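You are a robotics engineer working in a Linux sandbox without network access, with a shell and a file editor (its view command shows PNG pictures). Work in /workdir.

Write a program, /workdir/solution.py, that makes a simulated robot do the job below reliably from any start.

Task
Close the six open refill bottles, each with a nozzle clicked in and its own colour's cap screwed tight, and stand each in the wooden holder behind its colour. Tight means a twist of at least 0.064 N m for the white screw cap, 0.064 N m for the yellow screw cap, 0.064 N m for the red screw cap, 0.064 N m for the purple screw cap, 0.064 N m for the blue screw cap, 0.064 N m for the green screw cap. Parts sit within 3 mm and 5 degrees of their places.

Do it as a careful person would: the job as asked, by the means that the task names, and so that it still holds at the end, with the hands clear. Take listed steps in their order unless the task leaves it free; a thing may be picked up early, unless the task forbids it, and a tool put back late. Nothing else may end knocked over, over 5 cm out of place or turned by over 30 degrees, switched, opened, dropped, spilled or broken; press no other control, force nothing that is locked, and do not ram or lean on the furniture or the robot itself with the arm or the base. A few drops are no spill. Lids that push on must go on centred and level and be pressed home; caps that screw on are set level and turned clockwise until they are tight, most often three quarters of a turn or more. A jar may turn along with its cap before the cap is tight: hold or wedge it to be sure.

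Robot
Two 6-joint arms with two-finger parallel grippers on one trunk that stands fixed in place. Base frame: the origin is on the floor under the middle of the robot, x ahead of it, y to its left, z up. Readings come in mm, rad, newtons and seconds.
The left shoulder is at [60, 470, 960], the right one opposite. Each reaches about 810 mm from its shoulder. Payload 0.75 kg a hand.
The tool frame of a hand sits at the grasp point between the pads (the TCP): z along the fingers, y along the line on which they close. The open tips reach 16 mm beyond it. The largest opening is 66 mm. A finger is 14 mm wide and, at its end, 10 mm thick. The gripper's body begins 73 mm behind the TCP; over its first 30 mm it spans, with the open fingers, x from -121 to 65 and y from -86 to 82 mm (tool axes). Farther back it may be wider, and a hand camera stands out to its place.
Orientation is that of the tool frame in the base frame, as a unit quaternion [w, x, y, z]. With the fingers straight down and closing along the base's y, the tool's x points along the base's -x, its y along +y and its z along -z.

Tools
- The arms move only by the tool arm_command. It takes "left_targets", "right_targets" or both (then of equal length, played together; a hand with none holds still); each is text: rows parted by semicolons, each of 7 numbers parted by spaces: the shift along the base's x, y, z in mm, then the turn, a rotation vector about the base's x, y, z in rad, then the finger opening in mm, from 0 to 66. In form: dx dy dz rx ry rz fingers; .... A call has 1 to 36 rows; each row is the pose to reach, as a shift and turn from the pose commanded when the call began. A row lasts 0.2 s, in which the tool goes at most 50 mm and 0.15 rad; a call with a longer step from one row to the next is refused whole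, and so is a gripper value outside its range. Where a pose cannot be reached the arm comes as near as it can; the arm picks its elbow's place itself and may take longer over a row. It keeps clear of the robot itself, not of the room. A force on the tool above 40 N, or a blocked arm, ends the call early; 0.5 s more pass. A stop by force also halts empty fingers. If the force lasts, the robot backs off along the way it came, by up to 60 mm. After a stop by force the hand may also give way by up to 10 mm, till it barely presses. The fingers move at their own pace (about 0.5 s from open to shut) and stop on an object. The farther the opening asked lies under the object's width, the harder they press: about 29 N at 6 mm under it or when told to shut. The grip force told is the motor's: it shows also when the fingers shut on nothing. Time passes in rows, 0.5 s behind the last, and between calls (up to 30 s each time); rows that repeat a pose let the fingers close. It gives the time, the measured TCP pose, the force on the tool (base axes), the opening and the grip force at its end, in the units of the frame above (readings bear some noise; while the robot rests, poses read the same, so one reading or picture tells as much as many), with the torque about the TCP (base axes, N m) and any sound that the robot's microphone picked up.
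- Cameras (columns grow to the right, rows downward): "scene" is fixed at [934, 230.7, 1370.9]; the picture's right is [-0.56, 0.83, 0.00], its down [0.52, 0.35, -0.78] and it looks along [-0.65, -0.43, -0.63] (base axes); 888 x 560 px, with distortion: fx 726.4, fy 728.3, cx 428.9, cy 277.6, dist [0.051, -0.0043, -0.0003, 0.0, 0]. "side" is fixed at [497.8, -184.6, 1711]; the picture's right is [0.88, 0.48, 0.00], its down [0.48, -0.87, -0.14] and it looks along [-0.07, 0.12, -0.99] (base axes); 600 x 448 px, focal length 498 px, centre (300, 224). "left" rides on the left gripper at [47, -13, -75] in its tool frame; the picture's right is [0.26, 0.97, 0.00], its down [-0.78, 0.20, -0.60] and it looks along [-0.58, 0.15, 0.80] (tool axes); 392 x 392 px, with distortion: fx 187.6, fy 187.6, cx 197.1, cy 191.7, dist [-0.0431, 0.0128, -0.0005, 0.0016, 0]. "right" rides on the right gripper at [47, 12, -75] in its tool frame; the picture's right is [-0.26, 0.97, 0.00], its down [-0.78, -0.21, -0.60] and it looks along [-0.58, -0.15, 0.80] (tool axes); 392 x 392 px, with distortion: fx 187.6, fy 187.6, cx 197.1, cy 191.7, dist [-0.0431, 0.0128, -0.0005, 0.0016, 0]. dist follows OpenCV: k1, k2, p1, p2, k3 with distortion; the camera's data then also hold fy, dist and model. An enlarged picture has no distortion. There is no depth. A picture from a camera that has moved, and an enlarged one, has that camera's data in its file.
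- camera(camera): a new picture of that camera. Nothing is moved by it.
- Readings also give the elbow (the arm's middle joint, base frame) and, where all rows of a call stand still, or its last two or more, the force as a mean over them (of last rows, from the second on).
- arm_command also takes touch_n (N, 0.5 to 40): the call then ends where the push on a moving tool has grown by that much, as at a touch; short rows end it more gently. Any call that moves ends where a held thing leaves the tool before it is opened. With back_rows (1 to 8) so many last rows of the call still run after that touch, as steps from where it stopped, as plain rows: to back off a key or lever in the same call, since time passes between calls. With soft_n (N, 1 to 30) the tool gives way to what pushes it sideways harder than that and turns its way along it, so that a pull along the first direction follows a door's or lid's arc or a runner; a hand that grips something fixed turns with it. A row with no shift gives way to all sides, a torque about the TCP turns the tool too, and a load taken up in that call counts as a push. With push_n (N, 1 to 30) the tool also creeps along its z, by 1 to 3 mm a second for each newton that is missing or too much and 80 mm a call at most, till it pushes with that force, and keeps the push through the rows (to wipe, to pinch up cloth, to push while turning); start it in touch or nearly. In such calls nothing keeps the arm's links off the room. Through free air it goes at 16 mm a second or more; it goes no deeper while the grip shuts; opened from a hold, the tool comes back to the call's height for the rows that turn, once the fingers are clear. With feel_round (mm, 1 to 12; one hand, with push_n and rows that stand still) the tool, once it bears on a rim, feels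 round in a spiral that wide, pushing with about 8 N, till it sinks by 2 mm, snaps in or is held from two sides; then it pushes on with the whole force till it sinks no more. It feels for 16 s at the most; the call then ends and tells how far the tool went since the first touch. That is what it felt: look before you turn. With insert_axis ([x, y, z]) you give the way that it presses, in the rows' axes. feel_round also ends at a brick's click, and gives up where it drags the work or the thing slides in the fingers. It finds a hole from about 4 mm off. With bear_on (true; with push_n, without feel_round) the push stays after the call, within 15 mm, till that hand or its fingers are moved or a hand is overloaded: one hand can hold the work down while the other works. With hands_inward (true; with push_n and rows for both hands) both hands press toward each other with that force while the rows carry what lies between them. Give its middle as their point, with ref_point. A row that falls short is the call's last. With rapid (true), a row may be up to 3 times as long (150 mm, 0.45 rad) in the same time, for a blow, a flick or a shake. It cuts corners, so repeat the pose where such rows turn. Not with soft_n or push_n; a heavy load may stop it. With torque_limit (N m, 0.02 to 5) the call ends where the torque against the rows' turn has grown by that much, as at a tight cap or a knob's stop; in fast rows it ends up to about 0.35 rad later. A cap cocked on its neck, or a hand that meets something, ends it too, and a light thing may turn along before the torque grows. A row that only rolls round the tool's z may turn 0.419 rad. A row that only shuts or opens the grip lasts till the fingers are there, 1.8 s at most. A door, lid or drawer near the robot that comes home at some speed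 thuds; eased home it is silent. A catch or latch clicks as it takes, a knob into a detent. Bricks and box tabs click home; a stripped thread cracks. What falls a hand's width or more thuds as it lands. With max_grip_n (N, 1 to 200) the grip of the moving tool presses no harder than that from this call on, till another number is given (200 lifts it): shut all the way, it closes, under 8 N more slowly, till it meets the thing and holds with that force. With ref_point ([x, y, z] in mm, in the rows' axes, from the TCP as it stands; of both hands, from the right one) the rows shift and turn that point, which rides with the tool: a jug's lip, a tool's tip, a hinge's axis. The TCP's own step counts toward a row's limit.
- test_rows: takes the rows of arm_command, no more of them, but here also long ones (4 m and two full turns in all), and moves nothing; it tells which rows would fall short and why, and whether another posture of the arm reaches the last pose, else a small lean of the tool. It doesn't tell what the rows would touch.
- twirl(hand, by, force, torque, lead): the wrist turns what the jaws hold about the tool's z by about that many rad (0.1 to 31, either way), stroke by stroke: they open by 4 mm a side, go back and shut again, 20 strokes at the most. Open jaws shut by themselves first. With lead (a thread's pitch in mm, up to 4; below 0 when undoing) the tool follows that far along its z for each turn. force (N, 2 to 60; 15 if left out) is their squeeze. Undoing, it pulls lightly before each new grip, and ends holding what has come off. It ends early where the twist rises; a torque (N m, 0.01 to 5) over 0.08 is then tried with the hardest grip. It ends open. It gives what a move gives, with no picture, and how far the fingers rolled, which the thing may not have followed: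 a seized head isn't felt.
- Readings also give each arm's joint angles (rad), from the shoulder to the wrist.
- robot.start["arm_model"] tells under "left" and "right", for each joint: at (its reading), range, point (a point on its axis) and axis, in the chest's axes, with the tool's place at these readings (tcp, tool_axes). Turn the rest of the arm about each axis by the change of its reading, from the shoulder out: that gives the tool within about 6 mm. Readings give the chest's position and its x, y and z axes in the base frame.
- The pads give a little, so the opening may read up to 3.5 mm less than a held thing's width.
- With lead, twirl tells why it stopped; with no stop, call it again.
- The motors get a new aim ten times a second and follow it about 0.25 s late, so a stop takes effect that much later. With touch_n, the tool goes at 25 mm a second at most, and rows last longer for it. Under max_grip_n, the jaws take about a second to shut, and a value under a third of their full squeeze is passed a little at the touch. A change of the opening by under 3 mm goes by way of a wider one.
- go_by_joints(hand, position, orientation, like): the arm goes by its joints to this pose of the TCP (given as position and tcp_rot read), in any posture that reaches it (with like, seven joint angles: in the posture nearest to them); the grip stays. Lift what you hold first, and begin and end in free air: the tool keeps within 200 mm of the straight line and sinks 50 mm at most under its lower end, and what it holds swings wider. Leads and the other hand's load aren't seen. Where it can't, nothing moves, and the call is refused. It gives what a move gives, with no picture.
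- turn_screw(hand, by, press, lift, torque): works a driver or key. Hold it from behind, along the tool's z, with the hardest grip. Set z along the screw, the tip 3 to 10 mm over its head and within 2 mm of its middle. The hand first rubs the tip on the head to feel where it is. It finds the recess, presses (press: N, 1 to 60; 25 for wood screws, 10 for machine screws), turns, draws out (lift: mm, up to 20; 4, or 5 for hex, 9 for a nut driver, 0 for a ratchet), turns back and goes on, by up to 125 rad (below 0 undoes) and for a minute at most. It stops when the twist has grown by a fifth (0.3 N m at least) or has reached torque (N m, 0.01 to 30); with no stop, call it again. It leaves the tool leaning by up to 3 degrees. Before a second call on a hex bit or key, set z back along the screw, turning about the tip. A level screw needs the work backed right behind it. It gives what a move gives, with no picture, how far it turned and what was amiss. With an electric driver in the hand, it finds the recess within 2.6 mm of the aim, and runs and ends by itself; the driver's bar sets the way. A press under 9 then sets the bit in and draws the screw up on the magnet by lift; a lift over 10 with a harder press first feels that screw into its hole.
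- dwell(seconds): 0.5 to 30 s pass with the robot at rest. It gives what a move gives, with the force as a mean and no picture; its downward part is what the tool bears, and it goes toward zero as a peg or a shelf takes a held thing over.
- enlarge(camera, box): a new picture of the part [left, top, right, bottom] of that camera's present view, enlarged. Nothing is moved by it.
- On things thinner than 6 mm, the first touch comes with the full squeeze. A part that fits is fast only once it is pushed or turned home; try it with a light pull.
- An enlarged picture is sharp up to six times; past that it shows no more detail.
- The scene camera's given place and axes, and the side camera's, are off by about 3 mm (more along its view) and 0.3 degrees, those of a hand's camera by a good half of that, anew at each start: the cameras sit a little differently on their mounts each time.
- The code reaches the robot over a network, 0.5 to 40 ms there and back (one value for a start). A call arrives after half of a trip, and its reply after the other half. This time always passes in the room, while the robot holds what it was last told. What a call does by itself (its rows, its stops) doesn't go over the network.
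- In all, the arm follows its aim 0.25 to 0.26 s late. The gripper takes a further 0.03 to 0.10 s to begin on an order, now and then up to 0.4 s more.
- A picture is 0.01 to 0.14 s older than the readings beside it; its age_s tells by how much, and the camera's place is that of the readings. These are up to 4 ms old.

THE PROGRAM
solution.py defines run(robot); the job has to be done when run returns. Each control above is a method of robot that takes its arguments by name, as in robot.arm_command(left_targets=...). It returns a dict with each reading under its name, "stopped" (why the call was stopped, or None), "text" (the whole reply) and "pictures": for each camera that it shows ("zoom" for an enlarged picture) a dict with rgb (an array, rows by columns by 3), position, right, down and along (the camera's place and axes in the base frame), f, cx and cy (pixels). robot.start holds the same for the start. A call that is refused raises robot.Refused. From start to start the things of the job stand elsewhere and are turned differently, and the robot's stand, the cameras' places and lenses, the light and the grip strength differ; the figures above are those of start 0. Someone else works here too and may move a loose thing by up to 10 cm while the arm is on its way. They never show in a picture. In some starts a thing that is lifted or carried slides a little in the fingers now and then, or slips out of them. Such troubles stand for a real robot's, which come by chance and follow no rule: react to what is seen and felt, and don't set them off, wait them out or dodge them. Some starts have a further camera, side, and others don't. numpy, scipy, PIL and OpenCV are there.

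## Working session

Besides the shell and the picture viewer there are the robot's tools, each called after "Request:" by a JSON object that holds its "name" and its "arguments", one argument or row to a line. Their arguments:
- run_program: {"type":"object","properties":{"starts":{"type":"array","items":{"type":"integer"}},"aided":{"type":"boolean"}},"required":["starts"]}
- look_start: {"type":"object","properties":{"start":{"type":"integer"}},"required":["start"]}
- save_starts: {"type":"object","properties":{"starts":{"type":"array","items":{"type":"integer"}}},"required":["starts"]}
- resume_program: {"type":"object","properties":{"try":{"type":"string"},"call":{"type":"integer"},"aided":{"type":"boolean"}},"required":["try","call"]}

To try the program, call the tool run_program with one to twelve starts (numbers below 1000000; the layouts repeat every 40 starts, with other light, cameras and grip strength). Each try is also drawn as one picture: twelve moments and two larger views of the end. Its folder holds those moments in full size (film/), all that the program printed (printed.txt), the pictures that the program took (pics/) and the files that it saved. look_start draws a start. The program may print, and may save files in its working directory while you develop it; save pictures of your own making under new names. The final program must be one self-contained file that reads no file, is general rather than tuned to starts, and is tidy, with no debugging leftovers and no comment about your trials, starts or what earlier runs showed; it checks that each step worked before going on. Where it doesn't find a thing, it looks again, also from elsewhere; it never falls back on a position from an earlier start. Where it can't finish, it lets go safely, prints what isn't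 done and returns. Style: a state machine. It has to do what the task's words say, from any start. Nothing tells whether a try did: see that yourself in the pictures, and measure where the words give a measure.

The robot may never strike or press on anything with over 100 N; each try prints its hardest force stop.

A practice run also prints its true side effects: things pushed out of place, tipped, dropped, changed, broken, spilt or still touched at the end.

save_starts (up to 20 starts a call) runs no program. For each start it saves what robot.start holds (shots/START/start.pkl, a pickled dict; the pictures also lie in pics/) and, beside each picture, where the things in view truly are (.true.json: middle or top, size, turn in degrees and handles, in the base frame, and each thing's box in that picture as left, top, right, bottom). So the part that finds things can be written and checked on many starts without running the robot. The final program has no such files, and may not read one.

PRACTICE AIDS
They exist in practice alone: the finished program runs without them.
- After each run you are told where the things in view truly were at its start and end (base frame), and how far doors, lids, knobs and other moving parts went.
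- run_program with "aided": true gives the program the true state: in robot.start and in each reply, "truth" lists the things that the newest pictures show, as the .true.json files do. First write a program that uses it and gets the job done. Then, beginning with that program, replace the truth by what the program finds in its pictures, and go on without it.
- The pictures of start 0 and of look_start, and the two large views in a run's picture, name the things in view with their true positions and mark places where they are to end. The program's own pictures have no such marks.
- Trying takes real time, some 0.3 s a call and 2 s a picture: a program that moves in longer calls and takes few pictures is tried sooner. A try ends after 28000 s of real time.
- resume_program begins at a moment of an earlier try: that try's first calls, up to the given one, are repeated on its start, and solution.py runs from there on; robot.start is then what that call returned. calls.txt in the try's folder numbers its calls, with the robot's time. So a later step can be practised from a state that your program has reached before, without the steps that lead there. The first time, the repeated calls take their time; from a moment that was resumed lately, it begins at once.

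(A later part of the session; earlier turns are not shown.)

```bash
cd /workdir; cat src/p5_sight.py src/p3_belief.py
```

```text
# ---------------------------------------------------------------------------
# The world as the program knows it, and how pictures keep that up to date.
# ---------------------------------------------------------------------------

ON_THREAD = spread([0.3, 0.3, 0.8], [0.02, 0.02, 0])


class World:
    def __init__(self, robot):
        self.robot, self.belief = robot, Belief()
        self.arms = {side: Arm(robot, side, self.belief) for side in SIDES}
        self.cameras = {side: arm.camera for side, arm in self.arms.items()}
        self.lenses, self.casts = {}, {}
        for name, picture in robot.start["pictures"].items():
            if name not in SIDES:
                self.cameras[name] = Frame(self.belief, camera_pose(picture), spread(3.5, 0.005))
            self.casts[name] = [colour_cast(picture["rgb"])]
            self.lenses[name] = View(picture, self.cameras[name], self.casts[name][0])
        self.fixed = [name for name in self.cameras if name not in SIDES]
        self.holder = Thing(self.belief, "holder", None, HOLDER)
        self.bottles = {colour: Thing(self.belief, "bottle", colour, BOTTLE) for colour in COLOURS}
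        self.caps = {colour: Thing(self.belief, "cap", colour, CAP) for colour in COLOURS}
        nozzles = [Thing(self.belief, "nozzle", "white", RACKED_NOZZLE) for _ in COLOURS]
        self.things = [self.holder, *self.bottles.values(), *self.caps.values(), *nozzles]
        self.tray = np.zeros((0, 3))

    def placed(self):
        return [thing for thing in self.things if thing.placed]

    def riders(self, carrier, kind=None):
        return [thing for thing in self.things if thing.parent is carrier and kind in (None, thing.kind)]

    def held(self):
        return [thing for thing in self.things if thing.held()]

    def missing(self):
        """The things that have to be sought; what rides on another is first looked for with it."""
        return [thing for thing in self.things
                if not (thing.seen or thing.held()) and (not thing.parent or thing.parent.seen)]

    def plug(self, bottle):
        """The nozzle in a bottle is now one with it."""
        self.things.remove(self.riders(bottle)[0])
        bottle.shape = PLUGGED_BOTTLE

    def join(self, bottle):
        """The cap on a bottle is now one with it."""
        self.things.remove(self.caps[bottle.colour])
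        bottle.shape = CLOSED_BOTTLE

    def part(self, bottle):
        """A bottle's cap is a thing of its own again, to be screwed further."""
        cap, bottle.shape = self.caps[bottle.colour], PLUGGED_BOTTLE
        cap.restart((Z * (CAP_SEAT + 1.5), np.eye(3)), ON_THREAD * 2, bottle)
        cap.seen, cap.misses = True, 0
        self.things.append(cap)

    def picture(self, name, centre=None, radius=None):
        """A new view from a camera, whole or enlarged round a point; arms creep, so their readings are renewed."""
        if not any(arm.fresh for arm in self.arms.values()):
            reply = self.robot.dwell(seconds=0.5)
            for arm in self.arms.values():
                arm.read(reply)
        if centre is None:
            picture = self.robot.camera(camera=name)["pictures"][name]
            self.casts[name].append(colour_cast(picture["rgb"]))
        else:
            lens = self.lenses[name]
            lens.aim()
            half = lens.size * np.clip(radius * lens.scale(centre) / lens.size[1], 1 / 12, 0.49)
            middle = np.clip(lens.pixels(centre), half, lens.size - half)
            box = [round(value) for value in np.r_[middle - half, middle + half]]
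            picture = self.robot.enlarge(camera=name, box=box)["pictures"]["zoom"]
        return View(picture, self.cameras[name], np.median(self.casts[name], 0))

    def robot_screens(self, view):
        """The robot's blocks that a camera may see, with their poses and margins."""
        found = [(BASE, (np.zeros(3), np.eye(3)), 5.0)]
        for arm in self.arms.values():
            own = arm.camera is view.camera
            found += [(block, at, 1.0 if own else 3.0) for block, at in arm.bodies(fingers_only=own)]
        return [(block, at, margin) for block, at, margin in found
                if block.distance(place(invert(at), view.eye)) > margin]

    def screens(self, view, middle, extent, but=None):
        """Whatever may stand between a camera and a body."""
        found = [(other.shape, other.pose(), -0.25 if other is self.holder else 0.5)
                 for other in self.things if other.seen and other is not but]
        ray = unit(middle - view.eye)
        return [(shape, at, margin) for shape, at, margin in found + self.robot_screens(view)
                if norm(np.cross(place(at, shape.middle) - view.eye, ray)) < 1.3 * (shape.extent + extent)]

    def traces(self, view, things):
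        view.aim()
        found = []
        for thing in things:
            middle, extent = thing.middle(), thing.shape.extent
            ahead = (middle - view.eye) @ view.axes[:, 2] > 0.5 * norm(middle - view.eye)
            if ahead and view.contains(view.pixels(middle), -extent * view.scale(middle)):
                trace = Trace(view, thing, self.screens(view, middle, extent, thing))
                if len(trace.points) >= 8 and trace.share > 0.15:
                    found.append(trace)
        return found

    def adjust(self, prior, findings, blur=0.15):
        """One step of the iterated filter; returns the covariance that it would leave."""
        belief, count = self.belief, len(prior)
        matrix, vector = np.zeros((count, count)), np.zeros(count)
        for trace, offsets, weights in findings:
            more_matrix, more_vector = trace.evidence(offsets, weights, blur)
            matrix, vector = matrix + more_matrix, vector + more_vector
        cov = np.linalg.solve(np.eye(count) + belief.cov @ matrix, belief.cov)
        belief.mean[:] = prior + cov @ (vector + matrix @ (belief.mean - prior))
        return (cov + cov.T) / 2

    def observe(self, view, things=None):
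        """Fit the things' outlines to a view; returns each trace with how well it fits."""
        prior, cov = self.belief.mean.copy(), self.belief.cov
        things = things or self.placed()
        traces = self.traces(view, things)
        firm = [trace for trace in traces if trace.thing.seen]
        if len(firm) > 2 and np.median([trace.doubt(cov) for trace in firm]) > 4:
            cov = self.adjust(prior, common_leads(firm, cov), blur=2.0)
            traces = self.traces(view, things)
        for _ in range(2):
            if any(trace.doubt(cov) > 1.2 * trace.coarse for trace in traces):
                leads = [lead for trace in traces for lead in own_lead(trace, cov)]
                cov = self.adjust(prior, leads, blur=0.8)
                traces = self.traces(view, things)
        fits = {}
        for reach in (4, 3, 3, 2, 2):
            view.aim()
            findings = []
            for trace in traces:
                reach_here = reach * trace.coarse
                offsets, strength = view.edges(trace.pixels(), trace.normals, reach_here)
                weights = np.minimum(strength / 40, 1) / (1 + (offsets / (0.3 * reach_here)) ** 2)
                fits[trace] = trace.agreement((abs(offsets) < 0.9 * trace.coarse) & (strength > 12))
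                if reach == 2:
                    fits[trace] *= ramp(trace.scores((trace.pixels() - trace.spots)[None])[0], 0.1, 0.25)
                if reach > 2 or fits[trace] > GOOD_FIT:
                    findings.append((trace, offsets, weights / trace.coarse ** 2))
            cov = self.adjust(prior, findings)
        self.belief.cov = cov
        view.aim()
        return fits

    def reconsider(self, view, prior, fits):
        """Try whether the things that fit badly have been nudged or have slid; returns the fits that hold."""
        slides = {trace.thing: trace.slid() for trace, fit in fits.items()
                  if trace.thing.parent is view.camera.parent and trace.thing.held() and fit < FINE_FIT + 0.08}
        strays = {trace.thing: max(FINE_FIT - 0.08 * trace.thing.held(), fit + 0.14) for trace, fit in fits.items()
                  if slides.get(trace.thing) or trace.strayed(fit)}
        settled = self.belief.copy()
        while strays:
            self.belief.restore(prior)
            for thing in strays:
                thing.unsettle(view.camera, slides.get(thing))
            again = self.observe(view)
            proven = [trace.thing for trace, fit in again.items() if fit > strays.get(trace.thing, 1)]
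            if len(proven) == len(strays):
                return again
            strays = {thing: strays[thing] for thing in proven}
        self.belief.restore(settled)
        return fits

    def study(self, view):
        """Learn from a view where things are, and whether they are still there; returns those that it shows."""
        prior, shown = self.belief.copy(), set()
        fits = self.reconsider(view, prior, self.observe(view))
        for arm in self.arms.values():
            arm.fresh = False
        for trace, fit in fits.items():
            if fit > GOOD_FIT:
                trace.thing.confirm(view.eye)
                shown.add(trace.thing)
            elif fit < POOR_FIT and trace.share > 0.6 and trace.scale > 0.6:
                trace.thing.miss()
        return shown

    def study_closely(self, names, things, radius):
        """Study enlarged pictures from those of the cameras that have some of the things in sight."""
        centre = np.mean([thing.middle() for thing in things], 0)
        views = [self.picture(name, centre, radius) for name in names if self.traces(self.lenses[name], things)]
        return set().union(*map(self.study, views))


def lead(trace, shift, score):
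    """A coarse finding: the outline as a whole lies this many pixels off."""
    count = len(trace.points)
    return [(trace, trace.normals @ shift, np.full(count, 4 * score / count / trace.coarse ** 2))] * (score > 0.25)


def own_lead(trace, cov):
    """Seek an outline as far from its place as the doubt allows."""
    doubt = max(trace.doubt(cov), trace.coarse)
    shifts = lattice(3.5 * doubt, max(trace.coarse, doubt / 6)).reshape(-1, 2)
    scores = trace.scores(shifts[:, None])
    best = np.argmax(scores - 0.012 * (norm(shifts) / doubt) ** 2)
    return lead(trace, shifts[best], float(scores[best]))


def common_leads(traces, cov):
    """Seek many outlines that are all off by about the same shift."""
    reach = 3.5 * np.median([trace.doubt(cov) for trace in traces])
    grid = lattice(reach, max(1.5, reach / 40))
    shifts, slack = grid.reshape(-1, 2), len(grid) // 12 * 2 + 3
    maps = [trace.scores(shifts[:, None]).clip(min=0).reshape(grid.shape[:2]) for trace in traces]
    votes = sum(cv2.dilate(scores ** 2, np.ones((slack, slack))) * (0.3 if trace.colour == "white" else 1)
                for trace, scores in zip(traces, maps))
    near = abs(shifts - shifts[cv2.GaussianBlur(votes, (0, 0), 1).argmax()]).max(1) < reach * slack / len(grid)
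    leads = []
    for trace, scores in zip(traces, maps):
        best = np.argmax(scores.ravel() * near)
        leads += lead(trace, shifts[best], float(scores.ravel()[best]))
    return leads


# ---------------------------------------------------------------------------
# What is known of the world: one Kalman filter over the arms' reading errors,
# the cameras' mounts and the poses of the things, fed by outlines in pictures.
# ---------------------------------------------------------------------------

class Belief:
    """The filter's mean and covariance, handed out in slices."""

    def __init__(self):
        self.mean, self.cov = np.zeros(0), np.zeros((0, 0))

    def claim(self, count):
        start = len(self.mean)
        self.mean, self.cov = np.pad(self.mean, (0, count)), np.pad(self.cov, (0, count))
        return slice(start, start + count)

    def restart(self, part, sigma):
        self.mean[part] = self.cov[part] = self.cov[:, part] = 0
        self.loosen(part, sigma)

    def loosen(self, part, sigma):
        self.cov[part, part] += np.diag(np.square(sigma))

    def copy(self):
        return self.mean.copy(), self.cov.copy()

    def restore(self, copy):
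        self.mean, self.cov = (array.copy() for array in copy)

    def fade(self, part, sigma, keep):
        self.mean[part] *= keep
        self.cov[part] *= keep
        self.cov[:, part] *= keep
        self.loosen(part, np.multiply(sigma, np.sqrt(1 - keep ** 2)))


def spread(shift, angle):
    return np.r_[np.broadcast_to(shift, 3), np.broadcast_to(angle, 3)]


def carried(slope, lever):
    """The slope of a pose, carried over to a point that is fixed to it."""
    return np.r_[slope[:3] + np.cross(slope[3:].T, lever).T, slope[3:]]


class Frame:
    """An uncertain pose, in the base frame or riding on a parent."""

    def __init__(self, belief, pose, sigma, parent=None):
        self.belief, self.part = belief, belief.claim(6)
        self.restart(pose, sigma, parent)

    def restart(self, pose, sigma, parent=None):
        self.origin, self.parent = pose, parent
        self.belief.restart(self.part, sigma)

    def local(self):
        error = self.belief.mean[self.part]
        return self.origin[0] + error[:3], turn(error[3:]) @ self.origin[1]

    def pose(self):
        return compose(self.parent.pose(), self.local()) if self.parent else self.local()

    def slope(self):
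        """How the pose in the base frame changes with the filter's state."""
        slope, axes = np.zeros((6, len(self.belief.mean))), np.eye(3)
        if self.parent:
            axes = self.parent.pose()[1]
            slope = carried(self.parent.slope(), axes @ self.local()[0])
        slope[:, self.part] = np.kron(np.eye(2), axes)
        return slope

    def hand_over(self, parent, sigma):
        """From now on ride on another parent (None: rest in the room)."""
        belief, pose, slope = self.belief, self.pose(), self.slope()
        if parent:
            outer = parent.pose()
            slope = np.kron(np.eye(2), outer[1].T) @ (slope - carried(parent.slope(), pose[0] - outer[0]))
            pose = compose(invert(outer), pose)
        cross = slope @ belief.cov
        belief.cov[self.part], belief.cov[:, self.part] = cross, cross.T
        belief.cov[self.part, self.part] = cross @ slope.T
        belief.mean[self.part] = 0
        belief.loosen(self.part, sigma)
        self.origin, self.parent = pose, parent


class Thing(Frame):
    """A part of the job: placed once it has been found, and seen until pictures lack it."""

    def __init__(self, belief, kind, colour, shape):
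        super().__init__(belief, (np.zeros(3), np.eye(3)), np.zeros(6))
        self.kind, self.colour, self.shape = kind, colour, shape
        self.placed = self.seen = self.shaky = self.clicked = False
        self.witnesses, self.misses, self.grip = [], 0, None

    def __str__(self):
        return self.kind if self.kind in ("nozzle", "holder") else f"{self.colour} {self.kind}"

    def middle(self):
        return place(self.pose(), self.shape.middle)

    def whole(self):
        """Its shape with nothing of it sunk in the tray."""
        return NOZZLE if self.shape is RACKED_NOZZLE else self.shape

    def lean(self):
        return np.arccos(np.clip(self.pose()[1][2, 2], -1, 1))

    def lies(self):
        return self.lean() > 0.7

    def held(self):
        return isinstance(self.parent, Arm)

    def play(self):
        """How far it may have been nudged, or have slid in the fingers; only a shaky hold lets it swing."""
        if self.held() and self.shaky:
            return spread([2.5, 0.2, 2.5], [0.01, 0.07, 0.01])
        if self.held():
            return spread(0.3 + 2.2 * abs(self.local()[1][:, 2]), [0.005, 0.015, 0.005])
        if self.parent:
            return spread([1.5, 1.5, 0.5] if self.kind == "bottle" else [0.3, 0.3, 1.5], [0.02, 0.02, 0])
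        if self.lies():
            return spread(3, [0.08, 0.08, 0.15])
        return spread([3, 3, 0], [0, 0, 0.015 * (self.kind == "holder")])

    def turn_up(self, pose, sigma):
        """It has been found anew, by itself on the bench."""
        self.restart(pose, sigma)
        self.placed = self.seen = True
        self.witnesses, self.misses = [], 0

    def loosen(self, sigma):
        self.belief.loosen(self.part, sigma)

    def unsettle(self, camera, guess=None):
        """It is not quite where a camera should see it; only a hand's own camera sees a slide for sure."""
        if guess:
            self.belief.mean[self.part] = gap(guess, self.origin)
        if self.held() and camera is not self.parent.camera:
            self.belief.loosen(self.parent.slack, 2.5 * SLACK)
            self.loosen(0.4 * self.play())
        else:
            self.loosen(self.play())

    def confirm(self, eye):
        """A picture from this place shows it where it is thought to be."""
        self.seen, self.misses = True, 0
        if all(unit(eye - self.middle()) @ way < 0.96 for way in self.witnesses):
            self.witnesses.append(unit(eye - self.middle()))

    def miss(self):
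        """A picture that should show it does not."""
        self.misses += 1
        self.seen &= self.misses < min(2, len(self.witnesses))
```

```bash
cd /workdir; cat src/p3c_views.py src/p4_arm.py
```

```text
# ---------------------------------------------------------------------------
# Pictures, and the outlines that things make in them.
# ---------------------------------------------------------------------------

HUES = {"red": (5, 22), "yellow": (55, 22), "green": (122, 42), "blue": (213, 26), "purple": (266, 34)}
COLOURS = (*HUES, "white")
STILL = np.zeros((1, 1, 2))
FINE_FIT, GOOD_FIT, POOR_FIT = 0.58, 0.42, 0.19


def ramp(value, low, high):
    return np.clip((value - low) / (high - low), 0, 1)


def colour_cast(rgb):
    """The cast that the grey parts of a picture show."""
    rgb = cv2.GaussianBlur(rgb.astype(np.float32), (0, 0), 0.8)
    top = rgb.max(2)
    grey = rgb[(rgb.min(2) > 0.62 * top) & (top > 40) & (top < 200)]
    return np.median(grey / grey.mean(1, keepdims=True), 0) if len(grey) > 100 else np.ones(3)


def balanced(rgb, cast):
    """A picture without its cast; parts that are nearly burnt out have none."""
    return np.clip(rgb * cast ** (ramp(rgb.min(2, keepdims=True), 170, 250) - 1), 0, 255).astype(np.float32)


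def tint(rgb, colour):
    """How much each pixel is of a colour, from 0 to 1."""
    hue, saturation, value = cv2.split(cv2.cvtColor(rgb / 255, cv2.COLOR_RGB2HSV))
    if colour == "white":
        coloured = np.max([tint(rgb, other) for other in HUES], 0)
        return (1 - coloured) * ramp(saturation, 0.36, 0.22) * ramp(value, 0.12, 0.25)
    middle, width = HUES[colour]
    depth = ramp(saturation + 0.15 * ramp(value, 0.85, 1) * (colour == "yellow"), 0.22, 0.4)
    return ramp(abs((hue - middle + 180) % 360 - 180), width, 0.6 * width) * depth * ramp(value, 0.05, 0.15)


def grain(rgb):
    """The direction of the edges, as a vector of twice its angle and of a length under 1."""
    across, down = (cv2.Sobel(rgb, -1, 1 - k, k) / 8 for k in (0, 1))
    uu, vv, uv = (across ** 2).sum(2), (down ** 2).sum(2), (across * down).sum(2)
    return cv2.GaussianBlur(np.dstack([uu - vv, 2 * uv]) / (uu + vv + 40)[..., None], (0, 0), 0.6)


def sample(image, pixels):
    return cv2.remap(image, pixels.astype(np.float32), None, cv2.INTER_LINEAR)


def lattice(reach, step):
    """A square grid of plane offsets."""
    run = np.arange(-int(reach / step), int(reach / step) + 1) * step
    return np.dstack(np.meshgrid(run, run))


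class View:
    """A picture with its camera."""

    def __init__(self, picture, camera, cast):
        self.camera, self.cast, self.rgb = camera, cast, np.ascontiguousarray(picture["rgb"])
        self.size = np.array(self.rgb.shape[1::-1])
        self.focal = np.array([picture["f"], picture.get("fy", picture["f"])], float)
        self.centre = np.array([picture["cx"], picture["cy"]], float) - 0.5
        self.lens = np.array(picture.get("dist", np.zeros(5)), float)
        self.smooth = cv2.GaussianBlur(self.rgb.astype(np.float32), (0, 0), 0.7)
        self.layers = {}
        self.aim()

    def aim(self):
        self.eye, self.axes = self.camera.pose()

    def pixels(self, points):
        local = (points - self.eye) @ self.axes
        depth = np.maximum(local[..., 2], 1.0)
        u, v = local[..., 0] / depth, local[..., 1] / depth
        if self.lens.any():
            k1, k2, p1, p2, k3 = self.lens
            r2 = np.minimum(u * u + v * v, 3)
            gain = 1 + r2 * (k1 + r2 * (k2 + r2 * k3))
            u, v = (u * gain + 2 * p1 * u * v + p2 * (r2 + 2 * u * u),
                    v * gain + p1 * (r2 + 2 * v * v) + 2 * p2 * u * v)
        return np.stack([u, v], -1) * self.focal + self.centre

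    def scale(self, point):
        """Pixels to a millimetre at a point."""
        return self.focal[0] / max((point - self.eye) @ self.axes[:, 2], 1.0)

    def contains(self, pixels, margin=3):
        return ((pixels > margin) & (pixels < self.size - 1 - margin)).all(-1)

    def layer(self, name, shrink):
        """The picture at a smaller size: as it is ("rgb"), its "grain", or the tint of a colour."""
        if (name, shrink) not in self.layers:
            if name == "rgb":
                small = cv2.resize(self.rgb.astype(np.float32), None, None, 1 / shrink, 1 / shrink, cv2.INTER_AREA)
                image = balanced(cv2.GaussianBlur(small, (0, 0), 0.6), self.cast)
            else:
                rgb = self.layer("rgb", shrink)
                image = grain(rgb) if name == "grain" else tint(rgb, name)
            self.layers[name, shrink] = image
        return self.layers[name, shrink]

    def probe(self, name, pixels, scale):
        """A layer's values at pixels, made as coarse as suits things of this scale."""
        shrink = 1.5 ** max(0, round(np.log(scale / 1.3) / np.log(1.5)))
        return sample(self.layer(name, shrink), (pixels + 0.5) / shrink - 0.5)

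    def edges(self, pixels, normals, reach):
        """Offset and strength of the likeliest edge along each normal."""
        steps = np.arange(-np.ceil(reach) - 1.5, np.ceil(reach) + 1.6, 0.5)
        line = sample(self.smooth, np.clip(pixels[:, None] + normals[:, None] * steps[:, None], 0, self.size - 1))
        contrast, steps = norm(line[:, 4:] - line[:, :-4]), steps[2:-2]
        before, here, after = contrast[:, :-2], contrast[:, 1:-1], contrast[:, 2:]
        peak = (here >= after) & (here > before)
        best = np.argmax(np.sqrt(here) * peak * np.exp(-0.5 * (steps[1:-1] / reach) ** 2), 1)
        before, here, after, peak = (a[np.arange(len(best)), best] for a in (before, here, after, peak))
        nudge = 0.25 * (before - after) / np.minimum(before - 2 * here + after, -1e-6)
        return steps[1:-1][best] + nudge * peak, here * peak


class Outline:
    """The visible part of the outline that a shape at a pose has in a view."""

    def __init__(self, view, shape, colour, pose, screens=(), step=2.0):
        self.view, self.shape, self.colour, self.pose = view, shape, colour, pose
        self.scale = view.scale(place(pose, shape.middle))
        points, tangents, normals = shape.outline(place(invert(pose), view.eye), step)
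        world = place(pose, points)
        pixels = view.pixels(world)
        seen = view.contains(pixels)
        for screen, at, margin in screens:
            if seen.any():
                back = invert(at)
                seen[seen] = ~screen.hides(place(back, world[seen]), place(back, view.eye), margin)
        self.share, self.points, self.world, self.spots = seen.mean(), points[seen], world[seen], pixels[seen]
        run = unit(self.motion(tangents[seen] @ pose[1].T))
        across = run[:, ::-1] * [1, -1]
        outward = (self.motion(normals[seen] @ pose[1].T) * across).sum(1)
        self.normals = across * np.where(outward < 0, -1, 1)[:, None]
        self.rates = np.stack([self.motion(axis) for axis in np.eye(3)], -1)

    def motion(self, direction):
        """How fast the points move in the picture as they move along a direction."""
        return (self.view.pixels(self.world + 0.05 * direction) - self.spots) / 0.05

    def likeness(self, colour, offsets=STILL):
        """How surely the inside is of a colour, for each row of pixel offsets."""
        inside = self.spots + offsets - self.normals * max(2.2 * self.scale, 1.8)
        share = self.view.probe(colour, inside, self.scale).mean(1)
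        return ramp(share, 0.55, 0.85) if colour == "white" else ramp(share, 0.05, 0.3)

    def scores(self, offsets=STILL):
        """How well the outline suits edges and colour, for each row of pixel offsets."""
        (u, v), field = self.normals.T, self.view.probe("grain", self.spots + offsets, self.scale)
        edges = field.reshape(len(field), -1) @ np.c_[u * u - v * v, 2 * u * v].ravel().astype(np.float32) / len(u)
        return edges * self.likeness(self.colour, offsets) if self.colour else edges

    def level_scores(self, shifts):
        """The scores for level shifts of the shape."""
        return self.scores(np.tensordot(shifts, self.rates[..., :2], (1, 2)))

    def slide(self, reach):
        """The best score, and its pose, within a level shift of this reach."""
        shifts = lattice(reach, 0.75).reshape(-1, 2)
        scores = self.level_scores(shifts)
        return scores.max(), shifted(self.pose, np.r_[shifts[scores.argmax()], 0])


class Trace(Outline):
    """A thing's outline, tied to the filter's state."""

    def __init__(self, view, thing, screens):
        step = max(0.8, 2.5 / view.scale(thing.middle()))
        super().__init__(view, thing.shape, None if thing.held() else thing.colour, thing.pose(), screens, step)
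        self.thing, self.screens, self.coarse = thing, screens, max(1.0, self.scale / 3)
        rates = np.einsum("ni,nij->nj", self.normals, self.rates)
        self.rows = np.c_[rates, np.cross(self.world - self.pose[0], rates)]
        self.slope = thing.slope() - carried(view.camera.slope(), self.pose[0] - view.eye)

    def pixels(self):
        return self.view.pixels(place(self.thing.pose(), self.points))

    def agreement(self, matched):
        """How much of the outline is matched: in all, and across the direction in which it is least."""
        share, normals, prior = matched.mean(), self.normals, 4 * np.eye(2)
        ratio = np.linalg.solve(normals.T @ normals + prior, normals[matched].T @ normals[matched] + share * prior)
        return np.sqrt(share * abs(np.linalg.eigvals(ratio)).min())

    def slid(self):
        """The pose between the pads that suits the edges best, if a held thing has slid or swung far."""
        tool, (point, axes), shaky = self.thing.parent.pose(), self.thing.local(), self.thing.shaky
        ways = np.array([np.cross(Y, axes[:, 2]) * shaky, axes[:, 2]])
        shifts, found = lattice(4, 1).reshape(-1, 2) @ ways, []
        for angle, run in itertools.product(np.arange(-4, 5) * 3.5 / self.shape.extent if shaky else (0,),
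                                            range(0, int(self.shape.extent), 8)):
            pose = compose((np.zeros(3), turn(Y * angle)), (point - axes[:, 2] * run, axes))
            outline = Outline(self.view, self.shape, None, compose(tool, pose), self.screens)
            if outline.share > 0.5 * self.share and len(outline.points) > 15:
                scores = outline.scores(np.tensordot(shifts @ tool[1].T, outline.rates, (1, 2)))
                found.append((scores.max() - 0.05 * abs(angle), shifted(pose, shifts[scores.argmax()])))
        pose = max(found, key=lambda entry: entry[0], default=(0, (point, axes)))[1]
        return pose if norm(gap(pose, (point, axes)) / spread(3, 0.1)) > 1 else None

    def strayed(self, fit):
        """May an outline that fits this badly belong a few millimetres off?"""
        if fit > FINE_FIT or self.share < 0.3 or len(self.points) < 20:
            return False
        shifts = lattice(7 * self.scale, self.coarse).reshape(-1, 1, 2)
        scores = self.scores(shifts + self.pixels() - self.spots)
        here = scores[norm(shifts[:, 0]) < 1.5 * self.coarse].max()
        return scores.max() > max(0.3, here + 0.1 * (fit > GOOD_FIT) - 0.01)

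    def doubt(self, cov):
        """Standard deviation of the outline's place in the picture, in pixels."""
        local = self.slope @ cov @ self.slope.T
        return np.sqrt(np.einsum("ni,ij,nj->n", self.rows, local, self.rows).max())

    def evidence(self, offsets, weights, blur):
        """Information on the filter's state from outline offsets that share errors of pose and size."""
        rows = np.c_[self.rows, np.full(len(offsets), self.scale)]
        matrix, vector = rows.T @ (rows * weights[:, None]), rows.T @ (weights * offsets)
        shared = 0.08 + blur / self.scale
        damp = np.linalg.inv(np.eye(7) + matrix * np.r_[spread(shared, 0.003), shared] ** 2)
        return self.slope.T @ (damp @ matrix)[:6, :6] @ self.slope, self.slope.T @ (damp @ vector)[:6]


# ---------------------------------------------------------------------------
# An arm: its readings, their errors, and moves that allow for soft joints.
# ---------------------------------------------------------------------------

SOFTNESS = np.array([3.0, 2.3, 2.1, 20.0, 6.0, 20.0]) * 1e-3
GIVE = np.array([3.0, 2.6, 3.8, 20.0, 8.0, 0.0]) * 1e-6
FRICTION = np.array([2.0, 5.0, 4.0, 1.5, 2.0, 2.0]) * 1e-3
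LOAD_FRICTION = np.array([0, 1.2, 0, 0, 0, 0]) * 1e-3
ERROR_PRIOR = np.r_[0.05, 0.03, 0.03, 0.05, 0.05, 0.05, 9, 9, 4, 0.012, 0.012, 0.012]
SLACK = spread(0.5, 0.002)
TOUCH = 6.0


class Trouble(Exception):
    """A step did not work out."""


def camera_pose(picture):
    axes = np.c_[picture["right"], picture["down"], picture["along"]]
    return np.array(picture["position"], float), Rotation.from_matrix(axes).as_matrix()


class Arm:
    def __init__(self, robot, side, belief):
        self.robot, self.side, self.belief = robot, side, belief
        self.errors, self.slack = belief.claim(12), belief.claim(6)
        belief.restart(self.errors, ERROR_PRIOR)
        belief.restart(self.slack, SLACK)
        self.joints = None
        self.read(robot.start)
        mount = compose(invert(forward(side, self.joints)), camera_pose(robot.start["pictures"][side]))
        self.camera = Frame(belief, mount, spread(1.3, 0.003), self)
        self.command, self.opening = self.joints + self.lag(self.joints, 0), OPEN
        self.heading, self.trim = np.zeros((2, 6))
        self.reached = self.joints

    def read(self, reply):
        side = self.side
        w, *xyz = reply[side + "_tcp_rot"]
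        pose = np.array(reply[side + "_position"], float), Rotation.from_quat([*xyz, w]).as_matrix()
        joints = np.delete(reply[side + "_joint angles"], 2) * JOINT_SIGN[side]
        weights = 1 / spread(0.08, 0.0007)
        matrix = np.r_[jacobian(side, joints) * weights[:, None], np.eye(6) / 0.0006]
        misfit = np.r_[gap(pose, forward(side, joints)) * weights, np.zeros(6)]
        joints = joints + np.linalg.lstsq(matrix, misfit, rcond=None)[0]
        if self.joints is not None:
            self.belief.fade(self.slack, SLACK, np.exp(-norm(joints - self.joints) / 1.5))
        self.joints, self.stopped, self.fresh = joints, reply.get("stopped"), True
        self.snapped = "snap" in reply.get("text", "").partition("heard")[2]
        self.force, self.moment = np.array(reply[side + "_force"]), np.array(reply[side + "_moment"])
        self.width, self.squeeze = reply[side + "_grip_width"], reply[side + "_grasp_force"]

    def footing(self):
        """The true pose of the frame in which the readings are reckoned."""
        errors = self.belief.mean[self.errors]
        axes = turn(errors[9:])
        return SHOULDER[self.side] + errors[6:9] - axes @ SHOULDER[self.side], axes

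    def pose(self, joints=None):
        """Where the tool truly is at these joint readings."""
        joints = self.joints if joints is None else joints
        slack = self.belief.mean[self.slack]
        point, axes = compose(self.footing(), forward(self.side, joints + self.belief.mean[self.errors][:6]))
        return point + slack[:3], turn(slack[3:]) @ axes

    def bodies(self, fingers_only=False):
        """The arm's blocks with their poses."""
        tool = self.pose()
        parts = finger_parts(self.width) if fingers_only else hand_parts(self.width)
        links = chain(self.side, self.joints)
        limbs = [] if fingers_only else [(UPPER_ARM, links[1]), (FOREARM, links[2])]
        return [(block, compose(tool, at)) for block, at in parts] + limbs

    def slope(self):
        slope = np.zeros((6, len(self.belief.mean)))
        by_joints = jacobian(self.side, self.joints + self.belief.mean[self.errors][:6])
        by_footing = carried(np.eye(6), self.pose()[0] - SHOULDER[self.side])
        slope[:, self.errors] = np.c_[np.kron(np.eye(2), self.footing()[1]) @ by_joints, by_footing]
        slope[:, self.slack] = np.eye(6)
        return slope

    def solve(self, pose, margin=0.0):
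        """The joint readings at which the tool truly has one or many poses; NaN where it cannot."""
        slack = self.belief.mean[self.slack]
        pose = compose(invert(self.footing()), (pose[0] - slack[:3], turn(-slack[3:]) @ pose[1]))
        joints = inverse(self.side, pose) - self.belief.mean[self.errors][:6]
        fits = ((joints > JOINT_LOW + margin) & (joints < JOINT_HIGH - margin)).all(-1, keepdims=True)
        return np.where(fits, joints, np.nan)

    def lag(self, joints, heading):
        """How far the command must lead joints that move this way."""
        torque = gravity_torque(self.side, joints)
        return -SOFTNESS * torque + heading * (FRICTION + LOAD_FRICTION * abs(torque))

    def send(self, commands, opening=None, **options):
        """Play joint commands as rows; tells whether they ran to their end."""
        self.opening = self.opening if opening is None else opening
        for first in range(0, len(commands), 36):
            origin, batch = forward(self.side, self.command), commands[first:first + 36]
            rows = "; ".join(" ".join(f"{value:.5f}" for value in (*gap(forward(self.side, joints), origin),
                                                                   self.opening)) for joints in batch)
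            reply = self.robot.arm_command(**{self.side + "_targets": rows}, **options)
            self.read(reply)
            self.command, self.reached = batch[-1], self.joints
            meant = self.command - self.lag(self.joints, 0)
            short = norm(forward(self.side, meant)[0] - forward(self.side, self.joints)[0])
            if self.stopped or short > 45 + 2 * norm(self.force) or abs(meant - self.joints).max() > 0.3:
                self.command, self.heading = self.joints + self.lag(self.joints, 0), np.zeros(6)
                return False
        return True

    def divide(self, start, end, pace):
        """Joint commands from start to end in steps that a row can take."""
        for count in itertools.count(1):
            steps = np.linspace(start, end, count + 1)
            poses = [forward(self.side, joints) for joints in steps]
            gaps = np.array([gap(b, a) for a, b in zip(poses, poses[1:])])
            if norm(gaps[:, :3]).max() < pace and norm(gaps[:, 3:]).max() < 0.135:
                return list(steps[1:])

    def follow(self, path, opening=None, pace=40.0, pressed=False):
        """Lead the joints through these readings, ahead by their sag, their friction and a trim.

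        The trim is what the last command led by beyond that, unless the tool is pressed on something.
        A slow move first takes up the friction, so that all joints set off together.
        """
        start, last, commands = self.joints, self.joints, [self.command]
        if not pressed:
            self.trim = self.command - self.reached - self.lag(self.reached, self.heading)
        for joints in path:
            change = joints - last
            wanted = np.sign(change) * np.where(abs(change) > 0.01, 1.0, 0.8)
            reverses = (abs(change) > 5e-4) & (wanted * (wanted - self.heading) > 0)
            self.heading = np.where(reverses, wanted, self.heading)
            if pace < 10 and reverses.any():
                commands += self.divide(commands[-1], last + self.trim + self.lag(last, self.heading), 10)
            commands += self.divide(commands[-1], joints + self.trim + self.lag(joints, self.heading), pace)
            last = joints
        done = self.send(commands[1:], opening)
        moved = (self.joints - start) * self.heading > 5e-4
        self.heading = np.where(moved, np.sign(self.heading), self.heading)
        return done

    def push(self, shift, force, roll=0.0):
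        """Shift and turn the tool by a little, and make it bear down with a force."""
        rates = jacobian(self.side, self.joints)
        change = np.linalg.solve(rates, shift) - GIVE * rates[2] * 0.8 * (force - self.force[2])
        change[5] += roll
        self.heading = np.zeros(6)
        return self.send(self.divide(self.command, self.command + change, 6))

    def grip(self, opening, **options):
        return self.send([self.command], opening, **options)

    def line(self, pose):
        """Joint readings along the straight way to a pose."""
        start = self.pose()
        way = gap(pose, start)
        count = int(max(norm(way[:3]) / 30, norm(way[3:]) / 0.11)) + 1
        path = [self.solve((start[0] + way[:3] * part, turn(way[3:] * part) @ start[1]))
                for part in np.linspace(0, 1, count + 1)[1:]]
        if np.isnan(path).any():
            raise Trouble(f"the {self.side} arm cannot reach that far")
        return path

    def glide(self, pose, **options):
        return self.follow(self.line(pose), **options)

    def near(self, pose, tolerance):
        miss = gap(self.pose(), pose)
        return norm(miss[:3] * [1, 1, 0.55]) < tolerance and norm(miss[3:]) < 0.02

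    def settle(self, pose, tolerance):
        """Glide to a pose and correct until the tool is within the tolerance, but stay above what it lands on."""
        landed = False
        for attempt in range(8):
            if self.near(pose, tolerance * (1 + 0.08 * attempt)) and not landed:
                break
            if not self.glide(pose, pressed=landed):
                return False
            rest = self.pose()[0][2] - pose[0][2]
            landed = self.force[2] > TOUCH and rest > -1
            pose = shifted(pose, Z * (rest + 1.5) * landed)
        return True
```

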